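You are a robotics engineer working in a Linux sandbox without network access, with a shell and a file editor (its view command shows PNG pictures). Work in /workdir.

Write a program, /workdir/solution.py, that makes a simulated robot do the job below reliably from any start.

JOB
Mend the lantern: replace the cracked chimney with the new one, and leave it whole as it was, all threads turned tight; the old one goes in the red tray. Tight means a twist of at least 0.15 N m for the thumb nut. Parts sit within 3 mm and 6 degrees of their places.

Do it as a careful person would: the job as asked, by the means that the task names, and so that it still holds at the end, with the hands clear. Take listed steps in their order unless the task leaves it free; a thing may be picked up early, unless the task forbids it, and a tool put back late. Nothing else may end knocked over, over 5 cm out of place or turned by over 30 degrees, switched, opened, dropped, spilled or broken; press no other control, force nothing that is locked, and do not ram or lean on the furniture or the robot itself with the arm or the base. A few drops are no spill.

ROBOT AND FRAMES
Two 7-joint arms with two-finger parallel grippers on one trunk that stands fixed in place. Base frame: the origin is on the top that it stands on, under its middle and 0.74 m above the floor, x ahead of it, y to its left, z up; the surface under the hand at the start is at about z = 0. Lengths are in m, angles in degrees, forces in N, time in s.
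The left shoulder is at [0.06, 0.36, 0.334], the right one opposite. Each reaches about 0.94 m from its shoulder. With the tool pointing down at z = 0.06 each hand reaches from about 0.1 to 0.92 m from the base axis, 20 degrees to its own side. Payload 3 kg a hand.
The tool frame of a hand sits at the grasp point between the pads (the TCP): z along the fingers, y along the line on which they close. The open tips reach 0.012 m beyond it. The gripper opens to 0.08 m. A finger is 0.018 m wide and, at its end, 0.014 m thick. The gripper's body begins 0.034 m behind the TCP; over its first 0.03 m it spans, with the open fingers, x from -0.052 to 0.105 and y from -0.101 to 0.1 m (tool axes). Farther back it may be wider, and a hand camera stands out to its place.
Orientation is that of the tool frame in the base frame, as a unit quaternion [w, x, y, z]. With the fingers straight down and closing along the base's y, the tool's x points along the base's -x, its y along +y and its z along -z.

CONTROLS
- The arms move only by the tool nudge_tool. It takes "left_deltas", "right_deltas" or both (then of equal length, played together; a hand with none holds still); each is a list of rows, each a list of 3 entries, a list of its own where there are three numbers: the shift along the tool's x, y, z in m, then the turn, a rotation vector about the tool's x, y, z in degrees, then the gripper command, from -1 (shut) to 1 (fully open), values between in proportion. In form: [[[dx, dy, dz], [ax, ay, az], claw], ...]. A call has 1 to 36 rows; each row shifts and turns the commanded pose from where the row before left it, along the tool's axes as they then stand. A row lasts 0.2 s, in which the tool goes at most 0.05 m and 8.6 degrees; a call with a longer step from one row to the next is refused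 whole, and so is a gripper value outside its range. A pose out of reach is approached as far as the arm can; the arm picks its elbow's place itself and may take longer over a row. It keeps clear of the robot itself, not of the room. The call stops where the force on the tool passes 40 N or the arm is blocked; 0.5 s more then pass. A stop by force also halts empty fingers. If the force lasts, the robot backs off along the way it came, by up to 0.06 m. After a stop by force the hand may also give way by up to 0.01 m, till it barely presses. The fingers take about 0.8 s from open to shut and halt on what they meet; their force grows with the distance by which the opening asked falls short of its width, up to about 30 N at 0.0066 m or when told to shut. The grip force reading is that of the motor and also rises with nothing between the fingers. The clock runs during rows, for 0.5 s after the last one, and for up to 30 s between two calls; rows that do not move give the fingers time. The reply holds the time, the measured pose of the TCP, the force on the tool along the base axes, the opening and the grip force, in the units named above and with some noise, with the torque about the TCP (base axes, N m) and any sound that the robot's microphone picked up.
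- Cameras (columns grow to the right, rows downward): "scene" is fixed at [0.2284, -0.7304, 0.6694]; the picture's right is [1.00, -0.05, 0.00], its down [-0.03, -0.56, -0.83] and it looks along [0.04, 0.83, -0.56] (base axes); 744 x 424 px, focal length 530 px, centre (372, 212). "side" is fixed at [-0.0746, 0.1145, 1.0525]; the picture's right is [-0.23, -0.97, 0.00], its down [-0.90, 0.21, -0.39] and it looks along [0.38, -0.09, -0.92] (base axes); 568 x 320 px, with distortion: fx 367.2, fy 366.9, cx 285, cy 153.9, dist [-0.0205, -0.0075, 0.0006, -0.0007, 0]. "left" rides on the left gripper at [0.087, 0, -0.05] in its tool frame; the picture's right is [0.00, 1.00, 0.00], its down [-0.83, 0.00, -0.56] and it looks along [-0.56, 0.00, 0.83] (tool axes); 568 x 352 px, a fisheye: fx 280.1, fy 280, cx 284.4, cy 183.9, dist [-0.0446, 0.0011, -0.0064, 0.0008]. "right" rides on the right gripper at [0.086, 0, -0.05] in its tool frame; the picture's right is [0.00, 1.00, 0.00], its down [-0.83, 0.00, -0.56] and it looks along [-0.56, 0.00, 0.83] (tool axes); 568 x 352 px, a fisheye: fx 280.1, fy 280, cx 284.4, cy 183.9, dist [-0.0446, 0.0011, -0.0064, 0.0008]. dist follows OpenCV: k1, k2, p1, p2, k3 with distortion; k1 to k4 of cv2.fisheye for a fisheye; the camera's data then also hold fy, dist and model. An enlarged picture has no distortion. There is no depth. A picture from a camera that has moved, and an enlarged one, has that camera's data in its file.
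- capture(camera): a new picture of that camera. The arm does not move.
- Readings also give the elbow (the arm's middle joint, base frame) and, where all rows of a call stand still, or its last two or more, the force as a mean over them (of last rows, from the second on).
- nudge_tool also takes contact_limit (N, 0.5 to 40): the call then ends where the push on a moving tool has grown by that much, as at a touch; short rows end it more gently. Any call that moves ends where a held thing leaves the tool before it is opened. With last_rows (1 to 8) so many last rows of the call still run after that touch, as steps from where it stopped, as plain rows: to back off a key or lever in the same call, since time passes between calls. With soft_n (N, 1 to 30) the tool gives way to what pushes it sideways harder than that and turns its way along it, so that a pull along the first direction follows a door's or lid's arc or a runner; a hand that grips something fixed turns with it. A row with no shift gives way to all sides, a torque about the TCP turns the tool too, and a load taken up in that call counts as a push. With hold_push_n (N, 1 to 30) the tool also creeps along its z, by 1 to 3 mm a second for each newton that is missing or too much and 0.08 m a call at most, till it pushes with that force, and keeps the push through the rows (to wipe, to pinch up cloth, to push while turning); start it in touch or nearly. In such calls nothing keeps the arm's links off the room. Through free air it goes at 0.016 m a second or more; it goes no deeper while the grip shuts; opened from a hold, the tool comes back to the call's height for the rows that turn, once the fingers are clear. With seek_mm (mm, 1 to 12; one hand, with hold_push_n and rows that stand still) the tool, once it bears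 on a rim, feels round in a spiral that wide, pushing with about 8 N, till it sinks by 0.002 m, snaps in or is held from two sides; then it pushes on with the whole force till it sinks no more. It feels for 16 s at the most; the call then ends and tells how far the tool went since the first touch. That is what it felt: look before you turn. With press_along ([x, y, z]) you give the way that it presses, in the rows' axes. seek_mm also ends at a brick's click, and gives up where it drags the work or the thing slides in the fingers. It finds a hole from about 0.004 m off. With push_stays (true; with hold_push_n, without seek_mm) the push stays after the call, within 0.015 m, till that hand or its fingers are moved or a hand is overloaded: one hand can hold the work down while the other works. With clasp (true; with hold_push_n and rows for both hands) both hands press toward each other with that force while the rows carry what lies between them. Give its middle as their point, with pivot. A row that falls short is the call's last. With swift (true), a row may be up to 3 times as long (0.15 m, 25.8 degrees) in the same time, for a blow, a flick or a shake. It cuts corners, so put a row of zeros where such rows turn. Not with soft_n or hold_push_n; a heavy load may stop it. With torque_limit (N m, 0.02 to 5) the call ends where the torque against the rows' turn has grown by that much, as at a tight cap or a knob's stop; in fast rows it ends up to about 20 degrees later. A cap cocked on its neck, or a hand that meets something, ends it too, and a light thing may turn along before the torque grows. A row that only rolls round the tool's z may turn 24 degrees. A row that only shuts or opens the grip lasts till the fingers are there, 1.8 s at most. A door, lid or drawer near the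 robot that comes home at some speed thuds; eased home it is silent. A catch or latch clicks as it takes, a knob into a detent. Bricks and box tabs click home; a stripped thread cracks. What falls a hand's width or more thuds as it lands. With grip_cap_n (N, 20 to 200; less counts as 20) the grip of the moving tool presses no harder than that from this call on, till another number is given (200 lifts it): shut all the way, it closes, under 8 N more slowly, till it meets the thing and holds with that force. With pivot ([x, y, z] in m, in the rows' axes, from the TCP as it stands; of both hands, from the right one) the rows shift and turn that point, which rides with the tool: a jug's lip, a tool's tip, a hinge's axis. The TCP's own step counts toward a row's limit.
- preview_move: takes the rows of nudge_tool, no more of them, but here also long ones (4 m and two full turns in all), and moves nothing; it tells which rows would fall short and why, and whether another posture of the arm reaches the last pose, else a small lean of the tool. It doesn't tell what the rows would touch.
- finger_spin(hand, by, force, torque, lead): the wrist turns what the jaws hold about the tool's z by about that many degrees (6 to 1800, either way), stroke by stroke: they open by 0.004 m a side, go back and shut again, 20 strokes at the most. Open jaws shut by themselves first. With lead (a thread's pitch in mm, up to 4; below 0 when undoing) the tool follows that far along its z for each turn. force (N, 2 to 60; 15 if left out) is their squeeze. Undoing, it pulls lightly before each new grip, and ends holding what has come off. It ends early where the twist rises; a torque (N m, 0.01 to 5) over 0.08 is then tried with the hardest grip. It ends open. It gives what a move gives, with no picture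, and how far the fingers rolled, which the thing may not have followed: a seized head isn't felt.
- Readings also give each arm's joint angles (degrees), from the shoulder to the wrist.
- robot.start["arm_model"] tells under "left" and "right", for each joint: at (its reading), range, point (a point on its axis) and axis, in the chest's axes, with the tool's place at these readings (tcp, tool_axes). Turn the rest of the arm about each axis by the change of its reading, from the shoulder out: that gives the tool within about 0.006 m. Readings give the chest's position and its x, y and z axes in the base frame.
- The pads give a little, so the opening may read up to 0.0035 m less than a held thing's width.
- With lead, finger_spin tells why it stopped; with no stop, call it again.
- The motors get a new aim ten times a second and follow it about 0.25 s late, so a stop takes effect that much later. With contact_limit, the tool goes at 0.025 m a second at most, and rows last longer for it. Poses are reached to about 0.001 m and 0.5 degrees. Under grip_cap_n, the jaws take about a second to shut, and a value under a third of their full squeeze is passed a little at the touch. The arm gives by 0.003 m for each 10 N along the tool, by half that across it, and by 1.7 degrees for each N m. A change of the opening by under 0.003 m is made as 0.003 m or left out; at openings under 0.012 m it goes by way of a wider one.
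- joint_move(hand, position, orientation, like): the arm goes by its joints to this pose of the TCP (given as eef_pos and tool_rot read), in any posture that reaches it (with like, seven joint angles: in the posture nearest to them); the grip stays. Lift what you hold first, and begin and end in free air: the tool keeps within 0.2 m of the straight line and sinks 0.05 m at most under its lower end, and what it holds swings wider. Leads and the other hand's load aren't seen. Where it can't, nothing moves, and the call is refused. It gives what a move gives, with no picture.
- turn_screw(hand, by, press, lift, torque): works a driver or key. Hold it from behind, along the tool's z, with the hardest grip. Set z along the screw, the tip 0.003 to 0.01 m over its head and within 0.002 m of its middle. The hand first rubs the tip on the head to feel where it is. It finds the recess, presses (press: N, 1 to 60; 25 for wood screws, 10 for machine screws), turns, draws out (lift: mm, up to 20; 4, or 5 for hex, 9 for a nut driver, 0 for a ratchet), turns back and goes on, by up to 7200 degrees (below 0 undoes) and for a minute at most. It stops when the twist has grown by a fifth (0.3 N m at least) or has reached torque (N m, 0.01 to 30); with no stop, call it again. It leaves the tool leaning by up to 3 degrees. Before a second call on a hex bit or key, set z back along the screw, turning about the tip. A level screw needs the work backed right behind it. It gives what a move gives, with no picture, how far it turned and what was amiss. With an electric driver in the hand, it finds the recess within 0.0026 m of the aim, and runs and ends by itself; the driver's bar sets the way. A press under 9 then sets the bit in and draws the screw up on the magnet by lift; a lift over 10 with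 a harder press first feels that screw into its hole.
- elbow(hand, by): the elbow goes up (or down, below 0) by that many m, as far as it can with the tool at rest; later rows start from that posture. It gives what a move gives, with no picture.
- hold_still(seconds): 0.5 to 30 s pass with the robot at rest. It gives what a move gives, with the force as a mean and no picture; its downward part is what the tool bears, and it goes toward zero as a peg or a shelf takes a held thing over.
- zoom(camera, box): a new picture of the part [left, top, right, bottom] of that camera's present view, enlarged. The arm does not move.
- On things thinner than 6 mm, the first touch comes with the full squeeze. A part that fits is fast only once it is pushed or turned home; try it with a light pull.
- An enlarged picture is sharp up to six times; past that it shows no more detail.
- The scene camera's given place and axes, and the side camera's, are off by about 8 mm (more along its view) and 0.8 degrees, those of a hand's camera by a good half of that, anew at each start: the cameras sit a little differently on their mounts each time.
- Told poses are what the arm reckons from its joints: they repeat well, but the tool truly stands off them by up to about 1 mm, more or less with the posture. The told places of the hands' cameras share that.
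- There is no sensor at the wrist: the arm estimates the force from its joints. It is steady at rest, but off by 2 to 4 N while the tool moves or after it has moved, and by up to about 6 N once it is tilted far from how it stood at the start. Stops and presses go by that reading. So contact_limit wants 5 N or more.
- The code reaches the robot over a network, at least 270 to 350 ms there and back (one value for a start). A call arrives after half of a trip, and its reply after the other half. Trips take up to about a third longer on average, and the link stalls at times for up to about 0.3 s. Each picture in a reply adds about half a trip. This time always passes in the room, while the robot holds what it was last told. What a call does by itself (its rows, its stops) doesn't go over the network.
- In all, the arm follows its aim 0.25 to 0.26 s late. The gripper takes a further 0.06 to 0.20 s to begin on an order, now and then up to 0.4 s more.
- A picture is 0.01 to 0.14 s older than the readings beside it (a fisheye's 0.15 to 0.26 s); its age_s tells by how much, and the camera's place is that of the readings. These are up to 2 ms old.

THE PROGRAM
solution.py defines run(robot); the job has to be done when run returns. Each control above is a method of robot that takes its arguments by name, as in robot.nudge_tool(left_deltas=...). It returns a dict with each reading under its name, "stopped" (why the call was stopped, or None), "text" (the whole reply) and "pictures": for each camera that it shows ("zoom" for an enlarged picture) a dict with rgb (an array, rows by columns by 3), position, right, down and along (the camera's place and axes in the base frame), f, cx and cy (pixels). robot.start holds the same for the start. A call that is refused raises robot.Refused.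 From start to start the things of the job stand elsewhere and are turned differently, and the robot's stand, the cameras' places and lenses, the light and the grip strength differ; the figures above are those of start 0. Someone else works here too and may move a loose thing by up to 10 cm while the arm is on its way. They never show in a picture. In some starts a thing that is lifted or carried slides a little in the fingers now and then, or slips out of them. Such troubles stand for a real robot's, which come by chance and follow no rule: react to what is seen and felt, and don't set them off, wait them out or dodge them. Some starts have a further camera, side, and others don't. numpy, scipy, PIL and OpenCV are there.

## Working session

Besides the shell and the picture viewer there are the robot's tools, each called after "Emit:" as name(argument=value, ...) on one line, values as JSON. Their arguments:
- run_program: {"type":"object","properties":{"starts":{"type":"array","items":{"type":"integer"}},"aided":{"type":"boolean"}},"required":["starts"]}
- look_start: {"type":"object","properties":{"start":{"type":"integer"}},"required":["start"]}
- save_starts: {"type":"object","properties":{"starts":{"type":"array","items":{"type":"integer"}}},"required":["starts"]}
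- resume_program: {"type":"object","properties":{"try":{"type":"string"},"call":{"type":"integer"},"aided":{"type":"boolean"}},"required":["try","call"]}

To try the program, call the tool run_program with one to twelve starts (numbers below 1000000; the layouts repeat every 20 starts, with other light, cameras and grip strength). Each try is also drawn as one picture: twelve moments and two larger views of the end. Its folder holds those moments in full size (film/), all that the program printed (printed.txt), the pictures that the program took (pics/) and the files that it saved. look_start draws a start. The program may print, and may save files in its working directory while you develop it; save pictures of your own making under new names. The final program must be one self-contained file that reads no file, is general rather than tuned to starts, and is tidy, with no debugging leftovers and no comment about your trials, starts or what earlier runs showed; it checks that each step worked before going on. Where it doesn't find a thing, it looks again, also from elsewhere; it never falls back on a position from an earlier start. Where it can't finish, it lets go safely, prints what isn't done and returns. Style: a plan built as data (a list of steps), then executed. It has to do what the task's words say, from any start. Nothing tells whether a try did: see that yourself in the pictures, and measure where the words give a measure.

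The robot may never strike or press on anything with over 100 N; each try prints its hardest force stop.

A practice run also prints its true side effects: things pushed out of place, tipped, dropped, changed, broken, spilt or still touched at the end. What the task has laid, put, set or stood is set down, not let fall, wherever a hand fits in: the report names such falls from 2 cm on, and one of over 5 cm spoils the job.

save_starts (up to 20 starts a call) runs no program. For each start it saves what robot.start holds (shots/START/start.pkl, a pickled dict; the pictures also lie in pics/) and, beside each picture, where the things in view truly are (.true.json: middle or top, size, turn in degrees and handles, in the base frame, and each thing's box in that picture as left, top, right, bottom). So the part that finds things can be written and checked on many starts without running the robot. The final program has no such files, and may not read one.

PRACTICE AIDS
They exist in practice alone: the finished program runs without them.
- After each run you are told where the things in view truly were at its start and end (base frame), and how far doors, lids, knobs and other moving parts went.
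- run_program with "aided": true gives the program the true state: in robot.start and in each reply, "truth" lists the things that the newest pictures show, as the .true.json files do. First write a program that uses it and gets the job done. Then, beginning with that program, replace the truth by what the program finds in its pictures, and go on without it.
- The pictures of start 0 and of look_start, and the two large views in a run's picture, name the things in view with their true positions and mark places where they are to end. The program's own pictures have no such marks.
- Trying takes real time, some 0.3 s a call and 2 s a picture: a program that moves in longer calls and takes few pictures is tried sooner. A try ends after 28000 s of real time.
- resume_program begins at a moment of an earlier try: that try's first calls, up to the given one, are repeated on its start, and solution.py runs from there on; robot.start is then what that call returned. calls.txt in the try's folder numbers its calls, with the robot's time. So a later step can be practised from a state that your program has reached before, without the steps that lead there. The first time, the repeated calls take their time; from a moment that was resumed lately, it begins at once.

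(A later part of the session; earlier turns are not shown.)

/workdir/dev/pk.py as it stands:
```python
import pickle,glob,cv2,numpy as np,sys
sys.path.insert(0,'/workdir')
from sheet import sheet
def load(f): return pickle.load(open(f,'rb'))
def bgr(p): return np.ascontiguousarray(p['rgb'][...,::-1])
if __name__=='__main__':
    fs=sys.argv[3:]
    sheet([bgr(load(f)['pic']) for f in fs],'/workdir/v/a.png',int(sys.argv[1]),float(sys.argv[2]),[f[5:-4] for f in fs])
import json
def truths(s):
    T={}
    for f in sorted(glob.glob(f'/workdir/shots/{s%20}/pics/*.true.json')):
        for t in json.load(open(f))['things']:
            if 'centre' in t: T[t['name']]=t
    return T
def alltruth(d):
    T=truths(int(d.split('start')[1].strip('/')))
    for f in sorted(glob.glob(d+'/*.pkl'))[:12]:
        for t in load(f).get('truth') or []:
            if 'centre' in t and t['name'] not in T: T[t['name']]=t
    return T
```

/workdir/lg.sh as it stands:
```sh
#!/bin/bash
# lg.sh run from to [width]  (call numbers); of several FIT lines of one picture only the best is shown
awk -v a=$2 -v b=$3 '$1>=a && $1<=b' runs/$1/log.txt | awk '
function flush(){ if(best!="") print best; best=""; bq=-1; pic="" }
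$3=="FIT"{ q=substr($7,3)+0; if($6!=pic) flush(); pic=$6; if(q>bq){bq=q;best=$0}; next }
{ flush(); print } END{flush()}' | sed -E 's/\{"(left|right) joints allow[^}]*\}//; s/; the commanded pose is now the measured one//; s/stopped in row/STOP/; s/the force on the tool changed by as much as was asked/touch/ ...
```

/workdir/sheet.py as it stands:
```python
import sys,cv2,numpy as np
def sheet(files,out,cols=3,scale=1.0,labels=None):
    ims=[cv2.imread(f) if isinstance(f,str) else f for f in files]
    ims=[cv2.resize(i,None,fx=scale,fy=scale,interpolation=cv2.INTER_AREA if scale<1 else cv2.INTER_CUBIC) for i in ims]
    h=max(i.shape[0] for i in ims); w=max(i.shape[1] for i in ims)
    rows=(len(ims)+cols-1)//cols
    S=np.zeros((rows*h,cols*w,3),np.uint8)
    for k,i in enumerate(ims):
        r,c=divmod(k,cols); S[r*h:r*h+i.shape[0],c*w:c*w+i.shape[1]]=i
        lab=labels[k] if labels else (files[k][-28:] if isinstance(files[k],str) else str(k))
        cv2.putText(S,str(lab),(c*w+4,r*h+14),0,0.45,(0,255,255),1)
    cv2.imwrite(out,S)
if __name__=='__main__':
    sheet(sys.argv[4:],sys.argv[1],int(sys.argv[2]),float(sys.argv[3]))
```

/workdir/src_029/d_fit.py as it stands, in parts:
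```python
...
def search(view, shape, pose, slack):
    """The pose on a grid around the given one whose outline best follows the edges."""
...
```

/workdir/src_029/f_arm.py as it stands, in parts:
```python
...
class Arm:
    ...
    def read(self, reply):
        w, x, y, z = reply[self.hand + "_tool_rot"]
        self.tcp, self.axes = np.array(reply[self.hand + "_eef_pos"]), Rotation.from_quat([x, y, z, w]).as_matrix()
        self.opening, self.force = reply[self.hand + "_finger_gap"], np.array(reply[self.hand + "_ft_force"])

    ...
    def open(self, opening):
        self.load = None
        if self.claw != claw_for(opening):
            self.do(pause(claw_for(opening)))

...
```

```bash
cd /workdir && cat > dev/starts.py <<'EOF'
import re,sys,glob,numpy as np
def nums(s): return [float(x) for x in re.findall(r'-?\d+\.?\d*',s)]
for run in sys.argv[1:]:
  for d in sorted(glob.glob(f'runs/{run}_start*')):
    try: L=open(d+'/log.txt').read().split('\n')
    except: continue
    for i,l in enumerate(L):
        if "'pivot'" in l:
            j=i
            while 'AGREED' not in L[j]: j-=1
            stud=np.array(nums(re.search(r'AGREED (\[[^]]*\])',L[j]).group(1))[:3])
            touches=sum("'contact_limit': 5" in x for x in L[j:i])
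            nut=np.array(nums(re.search(r'q=\S+ (\[[^]]*\])',L[i-1]).group(1)))
            k=i-1
            while 'nudge' not in L[k]: k-=1
            def tcp(x): return np.array(nums(re.search(r'(\[[^]]*\]) y-?\d',x).group(1)))
            def F(x): return nums(re.search(r' F (\[[^]]*\])',x).group(1))
            piv=np.array(nums(re.search(r"'pivot': (\[[^]]*\])",l).group(1)))*1000
            nxt=[x for x in L[i+1:i+12] if 'AGREED' in x or 'TROUBLE' in x]
            res=nxt[0][12:] if nxt else ''
            if 'AGREED' in res:
                p=np.array(nums(re.search(r'AGREED (\[[^]]*\])',res).group(1))[:3]); res=f'{(p-stud*[1,1,0]).round(1)}'
            else: res='FAIL'
            print(d[5:],l.split()[0],l.split()[3],'n',touches,'studz',stud[2],'off',(nut[:2]-stud[:2]).round(1),'gap %.1f'%(nut[2]-stud[2]-6),'piv',piv.round(1),'dz %.1f'%(tcp(l)[2]-tcp(L[k])[2]),'Fz',F(L[k])[2],F(l)[2],res)
EOF
python3 dev/starts.py 029 026 025
```

```text
029_start64 367 r n 2 studz 146.6 off [-0.1 -0.3] gap 0.7 piv [-3.1  0.3 14.7] dz 0.0 Fz -0.7 4.0 FAIL
029_start64 741 r n 1 studz 146.6 off [ 0.1 -0.2] gap 0.3 piv [ 0.4  0.4 15.1] dz -0.2 Fz 0.0 2.6 [ 0.000e+00 -1.000e-01  1.525e+02]
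029_start64 829 l n 1 studz 145.7 off [-0.3  0.1] gap 0.1 piv [ 0.1  0.7 16. ] dz -0.3 Fz 0.2 3.9 [ -0.6  -0.3 152.1]
029_start65 341 r n 1 studz 145.9 off [-0.7  0.1] gap -0.1 piv [-0.9 -0.8 17.5] dz -0.2 Fz 1.0 3.1 [-1.000e-01  5.000e-01  1.519e+02]
029_start65 423 l n 1 studz 146.1 off [-0.6 -0.3] gap 0.3 piv [ 0.8  0.5 16.9] dz -0.2 Fz 1.8 4.8 [ 1.000e-01 -2.000e-01  1.522e+02]
029_start66 346 r n 2 studz 146.3 off [0.4 0. ] gap 1.2 piv [-1.3  0.1 15.2] dz -0.1 Fz 1.4 2.4 FAIL
029_start66 443 r n 1 studz 146.7 off [-0.7  0.3] gap 0.1 piv [-0.7 -0.2 14.8] dz -0.3 Fz 0.1 3.7 [  0.    0.3 152.7]
029_start66 533 l n 2 studz 146.5 off [ 0.1 -0.6] gap -0.6 piv [ 0.2  0.9 15.6] dz -0.3 Fz 1.0 3.1 [  0.4  -0.7 151.5]
029_start67 377 r n 1 studz 146.3 off [0.5 0. ] gap -0.3 piv [-0.4  0.5 15.6] dz -0.3 Fz 1.4 1.7 [2.00e-01 1.00e-01 1.52e+02]
029_start67 457 l n 1 studz 146.6 off [ 0.1 -0.5] gap -0.6 piv [-1.1 -0.7 16.1] dz -0.3 Fz 0.9 4.3 [ -0.3  -0.2 151.9]
029_start68 348 r n 1 studz 145.6 off [ 0.3 -0.6] gap 0.5 piv [-0.3  1.  15.2] dz -0.2 Fz 2.3 4.2 [  0.4   0.3 151.4]
029_start68 432 l n 1 studz 146.2 off [-0.1 -0.3] gap 0.1 piv [-1.6 -0.4 15. ] dz -0.2 Fz 1.9 5.6 [ -0.5   0.2 152.1]
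029_start69 361 r n 1 studz 146.3 off [ 0.  -0.1] gap 0.2 piv [-0.6 -0.3 14.1] dz -0.3 Fz 3.2 4.7 [ 1.000e-01 -2.000e-01  1.524e+02]
029_start69 438 l n 1 studz 146.5 off [-0.6  0.2] gap 0.3 piv [ 1.1  0.4 14.8] dz -0.2 Fz 0.2 1.2 [ -0.2  -0.3 152.2]
029_start70 340 r n 1 studz 146.3 off [-0.2  0.4] gap 0.1 piv [-1.2  0.6 15.4] dz -0.2 Fz 2.5 -0.4 [0.000e+00 1.000e-01 1.522e+02]
029_start70 437 l n 2 studz 145.7 off [-0.4 -0.1] gap 0.8 piv [ 0.5 -0.4 15. ] dz -0.2 Fz 1.0 3.5 [ -0.3  -0.3 152. ]
029_start71 347 r n 1 studz 145.7 off [-0.1  0.5] gap 0.2 piv [ 1.1 -1.6 15.6] dz -0.1 Fz 0.1 3.0 [ 2.000e-01 -1.000e-01  1.519e+02]
029_start71 430 l n 1 studz 146.7 off [ 0.2 -0.3] gap -0.2 piv [-0.6  0.4 14.3] dz -0.5 Fz 1.1 1.9 [-3.000e-01 -1.000e-01  1.525e+02]
029_start72 349 r n 1 studz 145.7 off [0.1 0.6] gap -0.1 piv [ 0.2 -1.4 16. ] dz -0.3 Fz -0.6 3.1 [ 0.000e+00 -1.000e-01  1.518e+02]
029_start72 435 l n 1 studz 146.2 off [ 0.1 -0.5] gap 0.1 piv [ 0.7 -0.3 14.4] dz -0.3 Fz -0.5 0.9 [  0.4  -0.4 152.2]
029_start73 367 r n 1 studz 146.0 off [-0.8 -0.1] gap -0.1 piv [ 0.7 -0.5 15.4] dz -0.3 Fz 3.2 6.8 [ -0.4  -0.2 151.9]
029_start73 446 l n 1 studz 145.9 off [0.  0.4] gap 0.4 piv [-1.2  1.1 13.6] dz -0.1 Fz 0.0 -0.1 [  0.    0.2 151.9]
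029_start74 366 r n 3 studz 146.5 off [0.6 0.6] gap 1.0 piv [ 0.6 -0.3 14.8] dz -0.1 Fz 1.8 4.9 FAIL
029_start74 482 r n 1 studz 146.3 off [0.4 0.2] gap 0.5 piv [ 1.7 -0.7 15. ] dz -0.2 Fz 1.3 5.9 [ -0.3  -0.2 152. ]
029_start74 562 l n 1 studz 145.6 off [ 0.  -0.3] gap 0.1 piv [-0.1  0.  14.9] dz -0.4 Fz 0.9 3.7 [ -0.2  -0.5 151.5]
029_start75 374 r n 2 studz 146.4 off [0.7 0.6] gap -0.6 piv [ 0.1 -0.4 15.7] dz -0.3 Fz -2.9 -1.4 [  0.6   0.4 151.9]
029_start75 451 l n 1 studz 146.7 off [-0.3  0.2] gap 0.1 piv [-0.4 -0.3 14.5] dz -0.2 Fz 0.2 1.0 [ -0.2   0.2 152.3]
026_start53 460 r n 1 studz 145.9 off [-0.6 -0.3] gap -0.1 piv [-2.6  1.2 14.8] dz 0.2 Fz -0.9 0.3 [-3.000e-01 -1.000e-01  1.518e+02]
026_start53 546 l n 1 studz 145.4 off [-0.4 -0.3] gap 0.8 piv [ 0.2 -0.6 15.2] dz -0.3 Fz -0.6 4.0 [3.000e-01 1.000e-01 1.514e+02]
026_start58 498 r n 1 studz 146.4 off [ 0.5 -0.4] gap 0.8 piv [ 0.2 -0.8 15. ] dz -0.3 Fz 1.1 6.5 [-1.000e-01  2.000e-01  1.526e+02]
026_start58 701 l n 1 studz 146.7 off [ 0.3 -0.9] gap 0.2 piv [ 1.  -0.7 14.2] dz -0.3 Fz 1.7 4.3 [-1.000e-01  2.000e-01  1.526e+02]
026_start59 422 r n 1 studz 145.9 off [-0.7  0.5] gap -0.5 piv [-2.  -0.1 15.1] dz -0.2 Fz 0.6 2.2 [1.000e-01 1.000e-01 1.517e+02]
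026_start59 500 l n 1 studz 145.8 off [-0.5 -0.1] gap 0.9 piv [ 0.4 -0.3 14.7] dz -0.3 Fz 0.5 4.6 [  0.2   0.2 151.9]
026_start61 420 r n 1 studz 146.1 off [0.1 0.4] gap 0.5 piv [-0.8  0.5 14.8] dz -0.3 Fz 2.0 1.8 [0.000e+00 1.000e-01 1.522e+02]
026_start61 508 l n 1 studz 145.4 off [-0.2  0.2] gap 0.7 piv [ 0.4 -0.1 15.2] dz -0.2 Fz 0.1 3.0 [  0.    0.2 151.5]
025_start40 335 r n 1 studz 146.8 off [-0.6  0.5] gap -0.5 piv [-2.4  0.4 16.6] dz -0.2 Fz 3.7 2.9 [ -0.3   0.2 152.3]
025_start40 430 l n 1 studz 146.3 off [-0.1 -0.2] gap 0.0 piv [ 0.1 -0.4 15.3] dz -0.5 Fz 0.7 6.6 [ -0.4  -0.2 152.2]
025_start41 344 r n 1 studz 145.7 off [-0.3  0. ] gap 0.4 piv [-0.3  0.8 14.5] dz -0.4 Fz -0.2 3.2 [ -0.2   0.3 151.9]
025_start41 434 l n 1 studz 146.2 off [-0.5  0.1] gap 0.3 piv [ 0.7 -0.6 14.8] dz -0.2 Fz 0.3 1.8 [ -0.3   0.  152.1]
025_start42 339 r n 1 studz 145.8 off [-0.2  0.8] gap 0.5 piv [-1.6 -1.  14.2] dz -0.3 Fz -0.5 3.5 [ -0.5   0.2 152.3]
025_start42 423 l n 1 studz 145.5 off [-0.3  0.1] gap 0.5 piv [ 0.3 -0.7 14.6] dz -0.3 Fz 1.7 2.0 [  0.    0.4 151.7]
025_start43 366 r n 1 studz 146.5 off [-0.1  0. ] gap 0.2 piv [-0.5  0.6 16.1] dz -0.4 Fz 1.9 2.9 [-1.000e-01  1.000e-01  1.526e+02]
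025_start43 452 l n 1 studz 146.5 off [ 0.2 -0.3] gap -0.5 piv [ 0.  -0.2 15. ] dz -0.3 Fz 0.6 4.6 [-2.000e-01  1.000e-01  1.522e+02]
025_start44 373 r n 2 studz 147.0 off [-0.1  0.8] gap -0.1 piv [-1.2 -0.9 14.8] dz -0.3 Fz 0.7 3.2 [1.000e-01 7.000e-01 1.525e+02]
025_start44 461 l n 1 studz 146.0 off [0.  0.2] gap 0.2 piv [ 0.6  0.  15. ] dz -0.2 Fz -3.8 0.3 [ 1.000e-01 -2.000e-01  1.519e+02]
025_start45 363 r n 1 studz 145.7 off [-0.1 -0.2] gap 0.1 piv [-0.2  0.4 15.4] dz -0.3 Fz 0.9 4.1 [3.000e-01 1.000e-01 1.521e+02]
025_start45 437 l n 1 studz 146.0 off [-0.3  0.1] gap 0.1 piv [-0.2  0.2 14.9] dz -0.3 Fz 0.0 2.5 [ -0.6   0.  152.2]
025_start46 357 r n 1 studz 145.9 off [-0.2  0.2] gap 0.0 piv [ 0.1  0.1 16. ] dz -0.2 Fz 2.5 4.5 [-1.000e-01  4.000e-01  1.519e+02]
025_start46 440 l n 1 studz 146.5 off [0.  0.2] gap -0.1 piv [-0.4  0.9 14.7] dz -0.2 Fz 1.8 2.8 [  0.2   0.  152.5]
025_start47 341 r n 1 studz 145.6 off [-0.5  0.5] gap 0.2 piv [-0.7 -0.3 14.8] dz -0.4 Fz 1.9 6.2 [-4.000e-01  1.000e-01  1.515e+02]
025_start47 414 l n 1 studz 146.1 off [-0.8 -0.5] gap 0.2 piv [-0.6  0.7 14.8] dz 0.1 Fz -0.4 -0.3 [ -1.3  -0.4 151.9]
025_start48 359 r n 1 studz 145.3 off [ 0.  -0.2] gap 0.2 piv [-1.2  0.3 15.7] dz -0.4 Fz 0.5 3.4 [  0.   -0.2 151.1]
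025_start48 436 l n 1 studz 146.4 off [ 0.1 -0.3] gap 0.2 piv [-0.2 -0.4 16.7] dz -0.2 Fz 1.1 4.8 [  0.   -0.2 152.2]
025_start49 333 r n 1 studz 146.1 off [ 0.6 -0.1] gap 0.3 piv [-0.2  1.2 14.5] dz -0.3 Fz -0.3 0.6 [  0.3   0.  152.3]
025_start49 425 l n 1 studz 146.2 off [0.1 0. ] gap 0.4 piv [-0.1 -0.2 15.3] dz -0.3 Fz -0.5 4.9 [-1.000e-01  1.000e-01  1.524e+02]
025_start50 365 r n 1 studz 145.7 off [ 0.2 -0.2] gap 0.4 piv [ 0.9 -0.7 15. ] dz -0.3 Fz -0.1 1.7 [  0.   -0.3 151.7]
025_start50 447 l n 1 studz 146.2 off [ 0.1 -0.4] gap 0.2 piv [-0.5  0.1 14.8] dz -0.3 Fz 1.8 4.4 [ 1.000e-01 -1.000e-01  1.523e+02]
025_start51 423 r n 1 studz 146.3 off [-0.3  0. ] gap -0.3 piv [ 0.8 -1.1 14.3] dz -0.2 Fz 2.9 6.3 [  0.   0. 152.]
025_start51 505 l n 1 studz 146.3 off [0.1 0. ] gap 0.0 piv [-0.3  0.5 14.8] dz -0.2 Fz 0.4 6.3 [  0.    0.  152.3]
```

```bash
cd /workdir && ./lg.sh 029_start66 330 350 170 | grep -v "not seen there"; echo;  ./lg.sh 029_start74 344 370 170 | grep -v "not seen there"
```

```text
 330 688.9 r 4 [448.1,126.9,186.7] y-159.1 j7=-146.6 F [-0.1,-0.5,-0.2] gap 0.0228 33.9 
 331 688.9 FIT stud pic 120 q=0.94 [447.1,128.1,144.8,0.0] 
 331 688.9 AGREED [449.2,128.8,146.3,0.0] 
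 332 688.9 FIT nut pic 121 q=0.83 [448.1,127.0,171.7,90.5,-0.0,0.6] 
 333 690.9 r 1 d[0.2,0.3,0.0] [448.2,127.0,186.7] y-158.4 j7=-147.1 F [-0.3,-0.3,0.0] gap 0.0228 33.8 
 334 692.4 r 2 cl9 [448.3,127.2,169.2] y-158.3 j7=-146.8 F [1.0,1.6,-0.5] gap 0.0228 34.2 
 335 693.5 r 1 d[0.8,1.4,3.2] [449.0,128.4,172.7] y-158.4 j7=-146.7 F [0.6,-1.5,-0.4] gap 0.0228 33.6 
 336 695.1 r 30 cl5 [448.7,128.2,167.7] y-158.4 j7=-146.7 F [1.0,-0.2,1.3] gap 0.0228 33.9 STOP 4 (right hand): touch; the commanded pose now lies on the row's line,as fa
 337 695.1 FIT nut pic 122 q=0.80 [447.2,127.8,152.3,91.2,-0.1,0.5] 
 338 696.8 r 1 d[0.0,0.0,6.0] [449.1,129.0,174.1] y-158.4 j7=-146.4 F [-0.1,-0.2,-0.4] gap 0.0228 34.3 
 339 696.8 FIT nut pic 123 q=0.81 [447.7,128.4,158.6,91.2,-0.2,-0.0] 
 340 698.3 r 1 d[1.9,1.2,-0.0] [450.7,130.1,173.1] y-158.4 j7=-146.4 F [-0.4,-0.2,-0.4] gap 0.0228 33.6 
 341 699.3 r 1 d[-0.0,-0.0,-0.8] cl9 [450.7,130.1,173.3] y-158.4 j7=-146.4 F [-0.3,-0.3,-0.3] gap 0.0228 33.7 
 342 700.3 r 1 d[-0.0,-0.4,-0.3] [450.7,130.1,173.3] y-158.4 j7=-146.4 F [-0.2,-0.2,-0.4] gap 0.0228 33.8 
 343 701.3 r 1 d[-0.0,-0.4,-0.3] [450.8,129.3,172.7] y-158.4 j7=-146.5 F [0.5,-0.7,-0.1] gap 0.0228 34.4 
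 344 703.0 r 28 cl5 [450.7,129.4,168.7] y-158.4 j7=-146.4 F [0.0,-0.4,1.4] gap 0.0228 33.8 STOP 4 (right hand): touch; the commanded pose now lies on the row's line,as fa
 345 703.0 FIT nut pic 124 q=0.83 [449.6,128.8,153.5,91.2,-0.2,-0.0] 
 346 707.0 r 14 {'pivot': [-0.0013,0.0001,0.0152]} [450.9,127.5,168.6] y111.5 j7=-61.8 F [0.9,0.0,2.4] gap 0.0228 34.2 
 347 709.2 r 1 d[0.0] [450.8,127.5,168.6] y111.5 j7=-61.7 F [-0.3,0.6,-1.1] gap 0.0318 0.1 
 348 710.2 r 1 d[-1.7,1.3,-1.3] [448.9,128.3,164.7] y111.5 j7=-61.9 F [0.4,-0.3,-0.7] gap 0.0318 0.0 
 349 710.2 FIT nut pic 125 q=0.35 [444.1,132.6,149.3,0.0] 
 349 710.2 TROUBLE the first thumb nut is not seen where it should be
 350 712.3 r 4 [448.4,128.7,301.8] y111.5 j7=-60.7 F [1.8,0.3,-1.0] gap 0.0318 0.1 

 344 689.8 FIT nut pic 121 q=0.88 [409.3,143.3,172.9,89.8,0.4,-0.2] 
 345 691.8 r 1 d[-0.5,-0.9,-0.0] [407.8,142.4,187.2] y-168.9 j7=-149.3 F [0.8,0.6,0.9] gap 0.0226 39.9 
 346 693.3 r 2 cl9 [408.9,141.4,171.2] y-168.9 j7=-150.1 F [-0.3,0.1,-0.1] gap 0.0226 40.4 
 347 694.3 r 1 d[1.0,1.4,1.2] [409.5,143.1,172.1] y-168.9 j7=-150.0 F [0.6,-0.2,0.7] gap 0.0226 39.1 
 348 695.3 r 1 d[0.2,-0.2,0.2] [409.5,143.1,172.1] y-168.9 j7=-150.0 F [0.8,-0.5,0.9] gap 0.0226 40.1 
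 349 696.9 r 29 cl5 [409.3,143.5,167.0] y-168.9 j7=-150.2 F [-0.3,-0.3,0.9] gap 0.0226 40.2 STOP 4 (right hand): touch; the commanded pose now lies on the row's line,as f
 350 696.9 FIT nut pic 122 q=0.84 [411.5,144.3,152.6,90.3,0.4,-0.4] 
 351 698.5 r 1 d[0.0,0.0,6.0] [410.4,143.1,173.7] y-168.9 j7=-150.6 F [-0.9,1.3,0.6] gap 0.0226 40.1 
 352 698.5 FIT nut pic 123 q=0.85 [411.2,143.8,158.2,90.3,0.1,0.5] 
 353 700.0 r 1 d[0.4,-1.1,-0.0] [410.2,142.0,172.5] y-168.9 j7=-150.6 F [-1.2,1.0,1.5] gap 0.0226 39.7 
 354 701.0 r 1 d[0.0] cl9 [410.2,142.1,172.6] y-168.9 j7=-150.6 F [-0.9,1.1,1.2] gap 0.0226 39.8 
 355 702.0 r 1 d[-0.2,0.2,0.3] [410.3,142.3,173.6] y-168.9 j7=-150.6 F [-0.2,1.0,1.2] gap 0.0226 40.0 
 356 703.0 r 1 d[-0.3,0.0,-0.3] [410.3,142.3,173.5] y-168.9 j7=-150.6 F [-0.2,0.9,1.2] gap 0.0226 39.9 
 357 704.8 r 28 cl5 [409.6,142.6,167.5] y-168.9 j7=-150.8 F [0.1,0.6,0.3] gap 0.0226 39.7 STOP 5 (right hand): touch; the commanded pose now lies on the row's line,as far
 358 704.8 FIT nut pic 124 q=0.89 [409.3,143.4,152.0,90.3,0.1,0.5] 
 359 706.4 r 1 d[0.0,-0.0,6.0] [410.0,142.0,173.5] y-168.9 j7=-149.9 F [-0.4,1.6,0.0] gap 0.0226 39.5 
 360 706.4 FIT nut pic 125 q=0.84 [410.2,142.4,158.4,90.3,0.5,-0.1] 
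 361 707.9 r 1 d[0.8,0.1,-0.0] [410.7,141.8,172.8] y-168.9 j7=-150.0 F [-0.1,1.5,0.2] gap 0.0226 39.4 
 362 708.9 r 1 d[-0.0,-0.0,-0.9] cl9 [410.6,141.8,172.8] y-168.9 j7=-150.0 F [-0.3,1.5,0.3] gap 0.0226 40.2 
 363 709.9 r 1 d[-0.1,0.5,-0.1] [410.6,142.9,172.8] y-168.9 j7=-149.9 F [0.0,0.6,0.7] gap 0.0226 39.7 
 364 711.6 r 28 cl5 [410.7,143.3,168.3] y-168.9 j7=-150.0 F [-0.2,0.5,1.8] gap 0.0226 39.9 STOP 5 (right hand): touch; the commanded pose now lies on the row's line,as fa
 365 711.6 FIT nut pic 126 q=0.83 [411.3,143.7,153.5,90.3,0.5,-0.1] 
 366 715.7 r 14 {'pivot': [0.0006,-0.0003,0.0148]} [410.8,143.7,168.2] y100.9 j7=-67.8 F [-1.0,0.2,4.9] gap 0.0226 39.7 
 367 717.3 r 1 d[0.0] [410.8,143.4,168.1] y101.0 j7=-67.8 F [0.3,0.6,0.0] gap 0.0327 0.1 
 368 717.3 FIT nut pic 127 q=0.30 [411.5,147.1,150.6,0.0] 
 368 717.3 TROUBLE the first thumb nut is not seen where it should be
 369 719.4 r 4 [410.5,143.6,302.8] y101.0 j7=-60.9 F [-0.9,0.4,0.4] gap 0.0327 0.1 
 370 721.4 r 6 [456.6,111.9,302.3] y146.2 j7=-108.2 F [-0.3,-0.3,0.8] gap 0.0327 0.1 
```

```bash
cd /workdir && cat dev/mkresume.py; ls runs/029_start66; sed -n 340,348p runs/029_start66/calls.txt | cut -c1-200; ls dev; grep -l seek_mm dev/* 2>/dev/null; grep -l seek_mm runs/*/calls.txt | head
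```

```text
# mkresume.py RUN index [until] -> dev/_state.py ; prints the call number
import sys, base64; sys.path.insert(0,'/workdir/dev')
from pk import *
for index,call,blob in load(f'/workdir/runs/{sys.argv[1]}/states.pkl'):
    if index==int(sys.argv[2]):
        open('/workdir/dev/_state.py','w').write(f"_RESUME = {base64.b64encode(blob)!r}\n_UNTIL = {sys.argv[3] if len(sys.argv)>3 else None}\n"); print('call',call,len(blob))
calls.txt
film
film.png
fits.pkl
log.txt
pics
printed.txt
solution.py
states.pkl
340 698.3 s nudge_tool
341 699.3 s nudge_tool
342 700.3 s nudge_tool
343 701.3 s nudge_tool
344 703.0 s nudge_tool
345 703.3 s zoom
346 707.0 s nudge_tool
347 709.2 s nudge_tool
348 710.2 s nudge_tool
_state.py
base.py
calq.py
common.py
e1.py
e2.py
e3.py
e4.py
e5.py
e6.py
e_027.py
e_027b.py
e_028.py
e_029.py
ed.py
harness.py
hoodload.py
hoodyaw.py
hung.py
inject.py
lib.py
m1.pkl
mkresume.py
mounts.pkl
nb.py
nutcases.pkl
o1.py
o2.py
o3.py
offl.py
pk.py
qs.py
qs2.py
seq.py
show.py
starts.py
stats.py
studs.py
t10.py
t11.py
t12.py
t13.py
t14.py
t15.py
t16.py
t17.py
t18.py
t19.py
t2.py
t20.py
t21.py
t22.py
t23.py
t3.py
t4.py
t5.py
t6.py
t7.py
t8.py
t9.py
t_cal.py
t_nut.py
t_scan.py
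tight.py
tight2.py
undef.py
unscrew.py
x_preview.py
dev/base.py
```

```bash
cd /workdir && cat > solution.py <<'EOF'
import numpy as np
def show(tag, r):
    t=[(x['name'], [round(1000*v,1) for v in x['centre']], x.get('tilt')) for x in (r.get('truth') or []) if x['name'] in ('thumb nut','lantern foot') and x['centre'][2]>(0.1 if x['name']=='thumb nut' else 0)]
    print(tag, r['t'], np.round(np.array(r['right_eef_pos'])*1000,1), r['right_ft_force'], r['right_finger_gap'], r['stopped'], t, r['text'][:300].replace('\n',' ') if tag=='seek' else '')
def run(robot):
    r=robot.capture(camera='right'); show('start', r)
    r=robot.nudge_tool(right_deltas=[[[0,0,0],[0,0,0],-1]]*2, hold_push_n=5, seek_mm=3); show('seek', r)
    r=robot.capture(camera='right'); show('after', r)
    r=robot.nudge_tool(right_deltas=[[[0,0,0],[0,0,7.5],-1]]*12+[[[0,0,0],[0,0,0],-1]]*2); show('roll', r)
    r=robot.capture(camera='right'); show('after', r)
    r=robot.nudge_tool(right_deltas=[[[0,0,0],[0,0,0],-0.2]]); show('open', r)
    r=robot.capture(camera='right'); show('after', r)
EOF
```

```text
(no output)
```

Emit:
resume_program(try="029_start66", call=345, aided=true)

```text
start 66: the program crashed; ended at 704 s after 1 calls; force stops 0; side effects: lant nut1 is still touched; picture: runs/030_start66/film.png
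truly, at the start (base frame, m): lantern foot middle [0.499, 0.107, 0.077], turned 156.0 degrees; new chimney middle [0.212, 0.004, 0.067], turned -157.0 degrees; lantern hood middle [0.499, 0.107, 0.179], turned 156.0 degrees; thumb nut middle [0.551, 0.085, 0.153], turned 156.0 degrees; thumb nut middle [0.448, 0.13, 0.153], turned 156.0 degrees; cracked chimney middle [0.499, 0.107, 0.08], turned 156.0 degrees; red tray top [0.716, 0.038, 0.005], turned -156.0 degrees; lantern leaflet middle [0.491, -0.239, 0.133], turned 174.0 degrees
truly, at the end (base frame, m): lantern foot middle [0.499, 0.105, 0.077], turned 157.0 degrees; new chimney middle [0.498, 0.104, 0.08], turned -104.0 degrees; lantern hood middle [0.499, 0.106, 0.179], turned 157.0 degrees; thumb nut middle [0.599, 0.281, 0.007], turned -7.0 degrees; thumb nut middle [0.45, 0.128, 0.16], turned -115.0 degrees; cracked chimney middle [0.715, 0.037, 0.067], turned 145.0 degrees; red tray top [0.716, 0.038, 0.005], turned -156.0 degrees; spares tray middle [0.228, 0.043, 0.006], turned -157.0 degrees; red tray middle [0.716, 0.038, 0.015], turned -156.0 degrees; lantern leaflet middle [0.491, -0.239, 0.133], turned 174.0 degrees
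Traceback (most recent call last):
  File "solution.py", line 6, in run
    r=robot.capture(camera='right'); show('start', r)
                                     ~~~~^^^^^^^^^^^^
  File "solution.py", line 4, in show
    print(tag, r['t'], np.round(np.array(r['right_eef_pos'])*1000,1), r['right_ft_force'], r['right_finger_gap'], r['stopped'], t, r['text'][:300].replace('\n',' ') if tag=='seek' else '')
               ~^^^^^
KeyError: 't'
```

```bash
cd /workdir && cat > solution.py <<'EOF'
import numpy as np
def show(tag, r):
    t=[(x['name'], [round(1000*v,1) for v in x['centre']], x.get('tilt')) for x in (r.get('truth') or []) if x['name'] in ('thumb nut','lantern foot') and x['centre'][2]>(0.1 if x['name']=='thumb nut' else 0)]
    if 't' not in r: print('   ', t); return
    print(tag, r['t'], np.round(np.array(r['right_eef_pos'])*1000,1), r['right_ft_force'], r['right_finger_gap'], r['stopped'], r['text'][:300].replace('\n',' ') if tag=='seek' else '')
def run(robot):
    r=robot.capture(camera='right'); show('start', r)
    r=robot.nudge_tool(right_deltas=[[[0,0,0],[0,0,0],-1]]*2, hold_push_n=5, seek_mm=3); show('seek', r)
    r=robot.capture(camera='right'); show('after', r)
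    r=robot.nudge_tool(right_deltas=[[[0,0,0],[0,0,7.5],-1]]*12+[[[0,0,0],[0,0,0],-1]]*2); show('roll', r)
    r=robot.capture(camera='right'); show('after', r)
    r=robot.nudge_tool(right_deltas=[[[0,0,0],[0,0,0],-0.2]]); show('open', r)
    r=robot.capture(camera='right'); show('after', r)
EOF
```

```text
(no output)
```

Emit:
resume_program(try="029_start66", call=345, aided=true)

```text
start 66: the program ran to its end; ended at 718 s after 7 calls; force stops 0; side effects: none; picture: runs/031_start66/film.png
truly, at the start (base frame, m): lantern foot middle [0.499, 0.107, 0.077], turned 156.0 degrees; new chimney middle [0.212, 0.004, 0.067], turned -157.0 degrees; lantern hood middle [0.499, 0.107, 0.179], turned 156.0 degrees; thumb nut middle [0.551, 0.085, 0.153], turned 156.0 degrees; thumb nut middle [0.448, 0.13, 0.153], turned 156.0 degrees; cracked chimney middle [0.499, 0.107, 0.08], turned 156.0 degrees; red tray top [0.716, 0.038, 0.005], turned -156.0 degrees; lantern leaflet middle [0.491, -0.239, 0.133], turned 174.0 degrees
truly, at the end (base frame, m): lantern foot middle [0.499, 0.104, 0.077], turned 157.0 degrees; new chimney middle [0.5, 0.104, 0.08], turned -103.0 degrees; lantern hood middle [0.499, 0.104, 0.179], turned 157.0 degrees; thumb nut middle [0.599, 0.281, 0.007], turned -7.0 degrees; thumb nut middle [0.447, 0.126, 0.159], turned 157.0 degrees; cracked chimney middle [0.715, 0.037, 0.067], turned 145.0 degrees; red tray top [0.716, 0.038, 0.005], turned -156.0 degrees; spares tray middle [0.228, 0.043, 0.006], turned -157.0 degrees; red tray middle [0.716, 0.038, 0.015], turned -156.0 degrees; lantern leaflet middle [0.491, -0.239, 0.133], turned 174.0 degrees
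    [('lantern foot', [499.0, 105.0, 77.0], 0), ('thumb nut', [450.0, 128.0, 160.0], 0)]
seek 710.9 [448.6 127.  167. ] [0.5, -2.4, 0.2] 0.0228 stopped in row 2 (right hand): it sank and bears again, or is held from two sides; the commanded pose is now the measured one t: 710.9 left_eef_pos: [0.3583, 0.5003, 0.4493] left_tool_rot: [0.002, 0.572, 0.82, 0.0] left_ft_force: [0.9, 0.4, 0.8] left_mean force: [0.75, 0.23, 0.81] left_wrist_torque: [-0.13, 0.23, 0.03] left_finger_gap: 0.024 left_finger_force: 0.0 left_joint angles: [-13.0, -42.6, -8.9, 139.3, -5.9, 82.9, 
    [('lantern foot', [499.0, 104.0, 77.0], 0), ('thumb nut', [447.0, 126.0, 159.0], 0)]
roll 715.0 [448.3 126.2 166.9] [-2.8, -4.0, 1.3] 0.0228 None 
    [('lantern foot', [499.0, 105.0, 77.0], 0), ('thumb nut', [448.0, 127.0, 159.0], 0)]
open 717.6 [448.7 126.4 166.6] [0.4, 0.9, 0.4] 0.0318 None 
    [('lantern foot', [499.0, 104.0, 77.0], 0), ('thumb nut', [447.0, 126.0, 159.0], 0)]
```

Emit:
resume_program(try="029_start74", call=365, aided=true)

```text
start 74: the program ran to its end; ended at 735 s after 7 calls; force stops 0; side effects: none; picture: runs/032_start74/film.png
truly, at the start (base frame, m): lantern foot middle [0.459, 0.113, 0.077], turned 146.0 degrees; new chimney middle [0.195, -0.018, 0.067], turned -173.0 degrees; lantern hood middle [0.459, 0.113, 0.179], turned 146.0 degrees; thumb nut middle [0.505, 0.081, 0.153], turned 146.0 degrees; thumb nut middle [0.412, 0.144, 0.153], turned 146.0 degrees; cracked chimney middle [0.459, 0.113, 0.08], turned 146.0 degrees; red tray top [0.742, 0.04, 0.005], turned 159.0 degrees; lantern leaflet middle [0.38, -0.245, 0.133], turned 177.0 degrees; spares tray middle [0.221, 0.016, 0.006], turned -173.0 degrees
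truly, at the end (base frame, m): lantern foot middle [0.454, 0.114, 0.077], turned 151.0 degrees; new chimney middle [0.454, 0.114, 0.08], turned -123.0 degrees; lantern hood middle [0.454, 0.114, 0.179], turned 150.0 degrees; thumb nut middle [0.571, 0.281, 0.007], turned -8.0 degrees; thumb nut middle [0.405, 0.141, 0.159], turned 146.0 degrees; cracked chimney middle [0.742, 0.036, 0.067], turned 145.0 degrees; red tray top [0.742, 0.04, 0.005], turned 159.0 degrees; spares tray middle [0.221, 0.016, 0.006], turned -173.0 degrees; red tray middle [0.742, 0.04, 0.015], turned 159.0 degrees; lantern leaflet middle [0.38, -0.245, 0.133], turned 177.0 degrees
    [('lantern foot', [456.0, 111.0, 77.0], 0), ('thumb nut', [411.0, 143.0, 160.0], 0)]
seek 728.4 [406.5 140.8 167.5] [3.4, 3.8, -1.4] 0.0226 stopped in row 2 (right hand): it sank and bears again, or is held from two sides; the commanded pose is now the measured one t: 728.4 left_eef_pos: [0.3616, 0.5, 0.4501] left_tool_rot: [-0.001, 0.575, 0.818, 0.0] left_ft_force: [0.4, 0.7, 0.8] left_mean force: [0.43, 0.73, 0.87] left_wrist_torque: [-0.07, 0.04, -0.09] left_finger_gap: 0.0239 left_finger_force: 0.0 left_joint angles: [-8.6, -42.4, -11.7, 138.7, -8.0, 83.3,
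    [('lantern foot', [454.0, 113.0, 77.0], 0), ('thumb nut', [405.0, 140.0, 159.0], 0)]
roll 732.5 [405.  139.3 167.1] [-2.5, -0.3, -0.5] 0.0226 None 
    [('lantern foot', [454.0, 114.0, 77.0], 0), ('thumb nut', [405.0, 141.0, 159.0], 0)]
open 734.1 [406.  139.5 168. ] [0.0, 1.8, 1.5] 0.0327 None 
    [('lantern foot', [454.0, 114.0, 77.0], 0), ('thumb nut', [405.0, 141.0, 159.0], 0)]
```

Emit:
resume_program(try="029_start64", call=366, aided=true)

```text
start 64: the program ran to its end; ended at 770 s after 7 calls; force stops 1, the hardest at 40 N; side effects: none; picture: runs/033_start64/film.png
truly, at the start (base frame, m): lantern foot middle [0.308, 0.038, 0.077], turned -119.0 degrees; new chimney middle [0.308, -0.207, 0.067], turned -92.0 degrees; lantern hood middle [0.308, 0.038, 0.179], turned -119.0 degrees; thumb nut middle [0.335, 0.087, 0.153], turned -119.0 degrees; thumb nut middle [0.281, -0.011, 0.153], turned -119.0 degrees; cracked chimney middle [0.308, 0.038, 0.08], turned -119.0 degrees; red tray top [0.277, 0.324, 0.005], turned -85.0 degrees; lantern leaflet middle [0.529, 0.047, 0.133], turned -82.0 degrees
truly, at the end (base frame, m): lantern foot middle [0.306, 0.041, 0.077], turned -116.0 degrees; new chimney middle [0.306, 0.041, 0.08], turned -131.0 degrees; lantern hood middle [0.306, 0.041, 0.179], turned -116.0 degrees; thumb nut middle [0.331, 0.091, 0.159], turned -117.0 degrees; thumb nut middle [0.449, 0.349, 0.007], turned 0.0 degrees; cracked chimney middle [0.275, 0.328, 0.067], turned -27.0 degrees; red tray top [0.277, 0.324, 0.005], turned -85.0 degrees; lantern leaflet middle [0.529, 0.047, 0.133], turned -82.0 degrees; red tray middle [0.277, 0.324, 0.015], turned -85.0 degrees; spares tray middle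 [0.279, -0.176, 0.006], turned -92.0 degrees; breakfast plate middle [0.295, 0.83, 0.196], turned 0.0 degrees; blender middle [0.54, 0.85, 0.26], turned -90.0 degrees; blender plug middle [0.683, 0.77, 0.28], turned -90.0 degrees
    [('lantern foot', [307.0, 40.0, 77.0], 0), ('thumb nut', [332.0, 87.0, 160.0], 2)]
seek 762.7 [331.5  87.8 166.9] [-2.0, -1.2, -0.5] 0.0226 stopped in row 2 (right hand): it sank and bears again, or is held from two sides; the commanded pose is now the measured one t: 762.7 left_eef_pos: [0.3609, 0.5, 0.4517] left_tool_rot: [0.0, 0.573, 0.819, 0.001] left_ft_force: [0.1, -1.4, -2.6] left_mean force: [0.13, -1.45, -2.57] left_wrist_torque: [0.16, 0.07, -0.15] left_finger_gap: 0.0239 left_finger_force: 0.1 left_joint angles: [-8.0, -42.7, -12.2, 138.6, -8.4, 83.
    [('lantern foot', [306.0, 41.0, 77.0], 0), ('thumb nut', [330.0, 91.0, 159.0], 0)]
roll 766.8 [329.5  89.1 167.2] [-7.3, 2.5, 0.2] 0.0226 None 
    [('lantern foot', [307.0, 40.0, 77.0], 1), ('thumb nut', [332.0, 90.0, 159.0], 1)]
open 769.3 [327.3  90.1 166.4] [-1.2, 0.7, -1.1] 0.0327 None 
    [('lantern foot', [306.0, 41.0, 77.0], 0), ('thumb nut', [331.0, 91.0, 159.0], 0)]
```

Emit:
resume_program(try="029_start65", call=340, aided=true)

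```text
start 65: the program ran to its end; ended at 720 s after 7 calls; force stops 0; side effects: none; picture: runs/034_start65/film.png
truly, at the start (base frame, m): lantern foot middle [0.471, 0.141, 0.077], turned 162.0 degrees; new chimney middle [0.172, -0.012, 0.067], turned -180.0 degrees; lantern hood middle [0.471, 0.141, 0.179], turned 162.0 degrees; thumb nut middle [0.524, 0.124, 0.153], turned 162.0 degrees; thumb nut middle [0.417, 0.159, 0.153], turned 162.0 degrees; cracked chimney middle [0.471, 0.141, 0.08], turned 162.0 degrees; red tray top [0.727, 0.002, 0.005], turned -173.0 degrees; lantern leaflet middle [0.383, -0.244, 0.133], turned -166.0 degrees; red tray middle [0.727, 0.002, 0.015], turned -173.0 degrees
truly, at the end (base frame, m): lantern foot middle [0.47, 0.141, 0.077], turned 162.0 degrees; new chimney middle [0.47, 0.14, 0.08], turned -115.0 degrees; lantern hood middle [0.471, 0.14, 0.179], turned 163.0 degrees; thumb nut middle [0.58, 0.31, 0.007], turned 176.0 degrees; thumb nut middle [0.417, 0.158, 0.159], turned 161.0 degrees; cracked chimney middle [0.728, 0.0, 0.067], turned 142.0 degrees; red tray top [0.727, 0.002, 0.005], turned -173.0 degrees; spares tray middle [0.202, 0.018, 0.006], turned -180.0 degrees; red tray middle [0.727, 0.002, 0.015], turned -173.0 degrees; lantern leaflet middle [0.383, -0.244, 0.133], turned -166.0 degrees
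    [('lantern foot', [470.0, 140.0, 77.0], 0), ('thumb nut', [417.0, 158.0, 159.0], 0)]
seek 713.8 [417.2 157.5 169.3] [1.1, 3.3, -0.4] 0.0224 stopped in row 2 (right hand): it sank and bears again, or is held from two sides; the commanded pose is now the measured one t: 713.8 left_eef_pos: [0.3596, 0.5013, 0.4494] left_tool_rot: [0.002, 0.574, 0.819, -0.002] left_ft_force: [-0.1, -0.1, 1.0] left_mean force: [-0.12, -0.07, 0.93] left_wrist_torque: [-0.01, 0.13, 0.06] left_finger_gap: 0.024 left_finger_force: 0.1 left_joint angles: [-6.2, -43.1, -13.9, 138.8, -9.1
    [('lantern foot', [470.0, 140.0, 77.0], 0), ('thumb nut', [417.0, 158.0, 159.0], 0)]
roll 717.9 [417.2 157.4 169.1] [-0.7, -0.6, -2.4] 0.0224 None 
    [('lantern foot', [470.0, 140.0, 77.0], 0), ('thumb nut', [417.0, 158.0, 159.0], 0)]
open 719.6 [417.1 157.5 169.1] [-0.7, -0.2, 0.5] 0.0324 None 
    [('lantern foot', [470.0, 141.0, 77.0], 0), ('thumb nut', [417.0, 158.0, 159.0], 0)]
```

```bash
cd /workdir && cat dev/pk.py; cat > dev/nutlean.py <<'EOF'
import sys,glob; sys.path.insert(0,'/workdir/dev')
from pk import *
import numpy as np
rows=[]
for d in sorted(glob.glob('runs/02[5-9]_start*')):
    try: F=load(d+'/fits.pkl')
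    except Exception as e: continue
    by={}
    for f in F:
        if f.get('shape')=='nut' and 'recognise' in f.get('by','') and f['guess'][2]>0.12 and f['pose'][2]>0.14:
            by.setdefault(f['pics'][0],[]).append(f)
    for p,fs in by.items():
        up=max((f for f in fs if f['cell']<0.001),key=lambda f:f['q'],default=None); le=max((f for f in fs if f['cell']>0.001),key=lambda f:f['q'],default=None)
        if up is None or le is None: continue
        rows.append((d[5:],p,up['step'][:22],up['q'],up['pose'][2]*1000,le['q'],le['pose'][2]*1000,np.hypot(*le['pose'][4:])))
good=[r for r in rows if r[2].startswith('unscrew') or r[2].startswith('turn')]
a=np.array([r[3:] for r in good]); print(len(a)); print(np.percentile(a,[0,2,10,50,90,98,100],axis=0).round(2))
for r in rows:
    if r not in good and r[0].startswith('029') and max(r[3],r[5])>0.4: print(*r[:3],*(f'{x:.2f}' for x in r[3:]))
EOF
python3 dev/nutlean.py
```

```text
import pickle,glob,cv2,numpy as np,sys
sys.path.insert(0,'/workdir')
from sheet import sheet
def load(f): return pickle.load(open(f,'rb'))
def bgr(p): return np.ascontiguousarray(p['rgb'][...,::-1])
if __name__=='__main__':
    fs=sys.argv[3:]
    sheet([bgr(load(f)['pic']) for f in fs],'/workdir/v/a.png',int(sys.argv[1]),float(sys.argv[2]),[f[5:-4] for f in fs])
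import json
def truths(s):
    T={}
    for f in sorted(glob.glob(f'/workdir/shots/{s%20}/pics/*.true.json')):
        for t in json.load(open(f))['things']:
            if 'centre' in t: T[t['name']]=t
    return T
def alltruth(d):
    T=truths(int(d.split('start')[1].strip('/')))
    for f in sorted(glob.glob(d+'/*.pkl'))[:12]:
        for t in load(f).get('truth') or []:
            if 'centre' in t and t['name'] not in T: T[t['name']]=t
    return T
140
[[1.8000e-01 1.4172e+02 1.6000e-01 1.4071e+02 6.1000e-01]
 [4.7000e-01 1.4505e+02 4.4000e-01 1.4344e+02 7.9000e-01]
 [7.0000e-01 1.4543e+02 5.6000e-01 1.4498e+02 1.5800e+00]
 [9.1000e-01 1.4636e+02 7.3000e-01 1.5103e+02 8.8500e+00]
 [9.8000e-01 1.4808e+02 8.7000e-01 1.5586e+02 1.6690e+01]
 [9.9000e-01 1.5562e+02 8.9000e-01 1.5958e+02 4.8200e+01]
 [1.0000e+00 1.6205e+02 9.3000e-01 1.6211e+02 5.2160e+01]]
029_start64 129 start the first thumb  0.66 155.04 0.68 159.09 12.98
029_start64 135 screw the first thumb  0.29 154.30 0.61 152.37 26.17
029_start64 137 screw the first thumb  0.41 141.67 0.40 142.36 32.98
029_start64 139 screw the first thumb  0.20 145.54 0.45 161.41 25.30
029_start64 161 screw the first thumb  0.48 141.94 0.36 150.21 4.13
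029_start64 217 screw the first thumb  0.29 154.01 0.63 152.59 26.10
029_start64 220 screw the first thumb  0.42 146.12 0.38 142.25 32.82
029_start64 246 screw the first thumb  0.49 141.36 0.38 150.10 3.85
029_start64 288 screw the first thumb  0.37 143.35 0.53 147.91 28.54
029_start64 292 screw the first thumb  0.30 154.49 0.63 152.34 26.11
029_start64 296 screw the first thumb  0.19 147.57 0.45 161.14 25.26
029_start64 319 screw the first thumb  0.39 147.27 0.41 149.60 4.33
029_start64 369 screw the first thumb  0.30 154.12 0.66 153.93 26.03
029_start64 370 screw the first thumb  0.55 161.21 0.99 150.34 28.85
029_start64 374 screw the first thumb  0.51 161.00 0.92 150.45 26.53
029_start64 375 screw the first thumb  0.44 154.91 0.82 148.43 28.38
029_start64 378 screw the first thumb  0.49 157.60 0.95 149.21 26.30
029_start64 379 screw the first thumb  0.51 159.82 0.90 149.83 28.22
029_start66 127 start the first thumb  0.47 167.90 0.57 149.06 13.91
029_start66 128 start the first thumb  0.51 169.37 0.60 149.98 13.92
029_start66 131 start the first thumb  0.46 157.90 0.72 151.62 13.13
029_start66 132 start the first thumb  0.43 153.11 0.70 151.42 14.41
029_start74 129 start the first thumb  0.59 159.14 0.79 156.72 11.02
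029_start74 132 start the first thumb  0.49 156.04 0.77 156.74 11.12
029_start74 135 start the first thumb  0.64 158.83 0.77 156.90 10.70
029_start74 138 start the first thumb  0.65 158.40 0.78 156.54 10.84
029_start74 139 start the first thumb  0.63 158.59 0.79 156.34 10.77
```

```bash
cd /workdir && cat >> dev/nutlean.py <<'EOF'
print('good rows that would be taken as too high or leaning')
for r in good:
    lean = min(r[5]-0.65,0.2) > min(r[3]-0.55,0.2)
    q,z = (r[5]-0.65,r[6]) if lean else (r[3]-0.55,r[4])
    if q>0 and (lean or z>149): print(*r[:3],*(f'{x:.2f}' for x in r[3:]))
EOF
python3 dev/nutlean.py | sed -n '/good rows/,$p'; grep -n "turn the first\|see that" runs/029_start74/log.txt
```

```text
good rows that would be taken as too high or leaning
025_start43 245 turn the first thumb n 0.70 150.03 0.59 154.05 9.12
025_start51 18 unscrew the first thum 0.48 160.29 0.75 152.12 9.09
028_start63 133 unscrew the second thu 0.81 152.01 0.71 162.11 9.24
028_start63 134 unscrew the second thu 0.98 151.68 0.90 151.23 0.61
028_start63 136 unscrew the second thu 0.99 152.41 0.83 150.99 0.79
029_start71 184 turn the first thumb n 0.70 149.52 0.62 150.13 14.79
858: 683 1323.7 ===== turn the first thumb nut tight
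912: 727 1393.6 ===== see that the cracked chimney is in the red tray
```

```bash
cd /workdir && awk '$1>=683 && $1<=727' runs/029_start74/log.txt | grep "torque_limit\|AGREED\|TROUBLE" | sed -E 's/stopped in row/STOP/; s/ +/ /g' | cut -c1-210; awk '$1>=482 && $1<=545' runs/029_start74/log.txt | grep "AGREED" | cut -c1-80
```

```text
 683 1323.7 AGREED [502.3, 80.4, 145.7, 0.0, 0.0, 0.0] 
 695 1348.7 AGREED [408.4, 142.6, 146.6, 0.0, 0.0, 0.0] 
 701 1357.3 nudge r 30 {'torque_limit': 0.24} [408.5, 142.1, 160.9] y-177.7 j7=-128.9 F [-0.5, 0.1, 0.5] Tz -0.07 gap 0.0226 39.9 STOP 5 (right hand): the torque grew by the amount asked; the commanded pose is 
 707 1365.1 AGREED [408.8, 142.6, 147.1, 0.0, 0.0, 0.0] 
 712 1373.1 nudge r 30 {'torque_limit': 0.24} [409.1, 142.3, 161.8] y171.3 j7=-118.5 F [0.8, 0.4, 1.5] Tz 0.17 gap 0.0232 40.1 STOP 8 (right hand): the torque grew by the amount asked; the commanded pose is now
 718 1380.8 AGREED [408.6, 142.9, 146.8, 0.0, 0.0, 0.0] 
 720 1384.8 nudge r 30 {'torque_limit': 0.24} [408.9, 142.4, 161.4] y172.2 j7=-118.8 F [0.3, 0.4, 1.2] Tz 0.17 gap 0.0232 40.3 STOP 8 (right hand): the torque grew by the amount asked; the commanded pose is now
 726 1392.2 AGREED [408.6, 142.6, 147.1, 0.0, 0.0, 0.0] 
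 486  947.9    AGREED [408.1, 141.8, 152.0, 0.0, 0.0, 0.0] 
 494  961.7    AGREED [408.4, 142.2, 151.2, 0.0, 0.0, 0.0] 
 499  972.1    AGREED [407.7, 142.1, 150.9, 0.0, 0.0, 0.0] 
 503  981.4    AGREED [407.9, 142.3, 150.4, 0.0, 0.0, 0.0] 
 508  992.0    AGREED [408.0, 142.2, 150.0, 0.0, 0.0, 0.0] 
 512 1001.2    AGREED [407.8, 142.5, 149.5, 0.0, 0.0, 0.0] 
 516 1010.5    AGREED [407.6, 142.3, 149.0, 0.0, 0.0, 0.0] 
 520 1019.7    AGREED [407.5, 142.5, 148.5, 0.0, 0.0, 0.0] 
 525 1029.9    AGREED [407.4, 142.7, 147.9, 0.0, 0.0, 0.0] 
 530 1040.0    AGREED [407.6, 142.7, 147.4, 0.0, 0.0, 0.0] 
 534 1049.3    AGREED [407.3, 142.7, 147.0, 0.0, 0.0, 0.0] 
```

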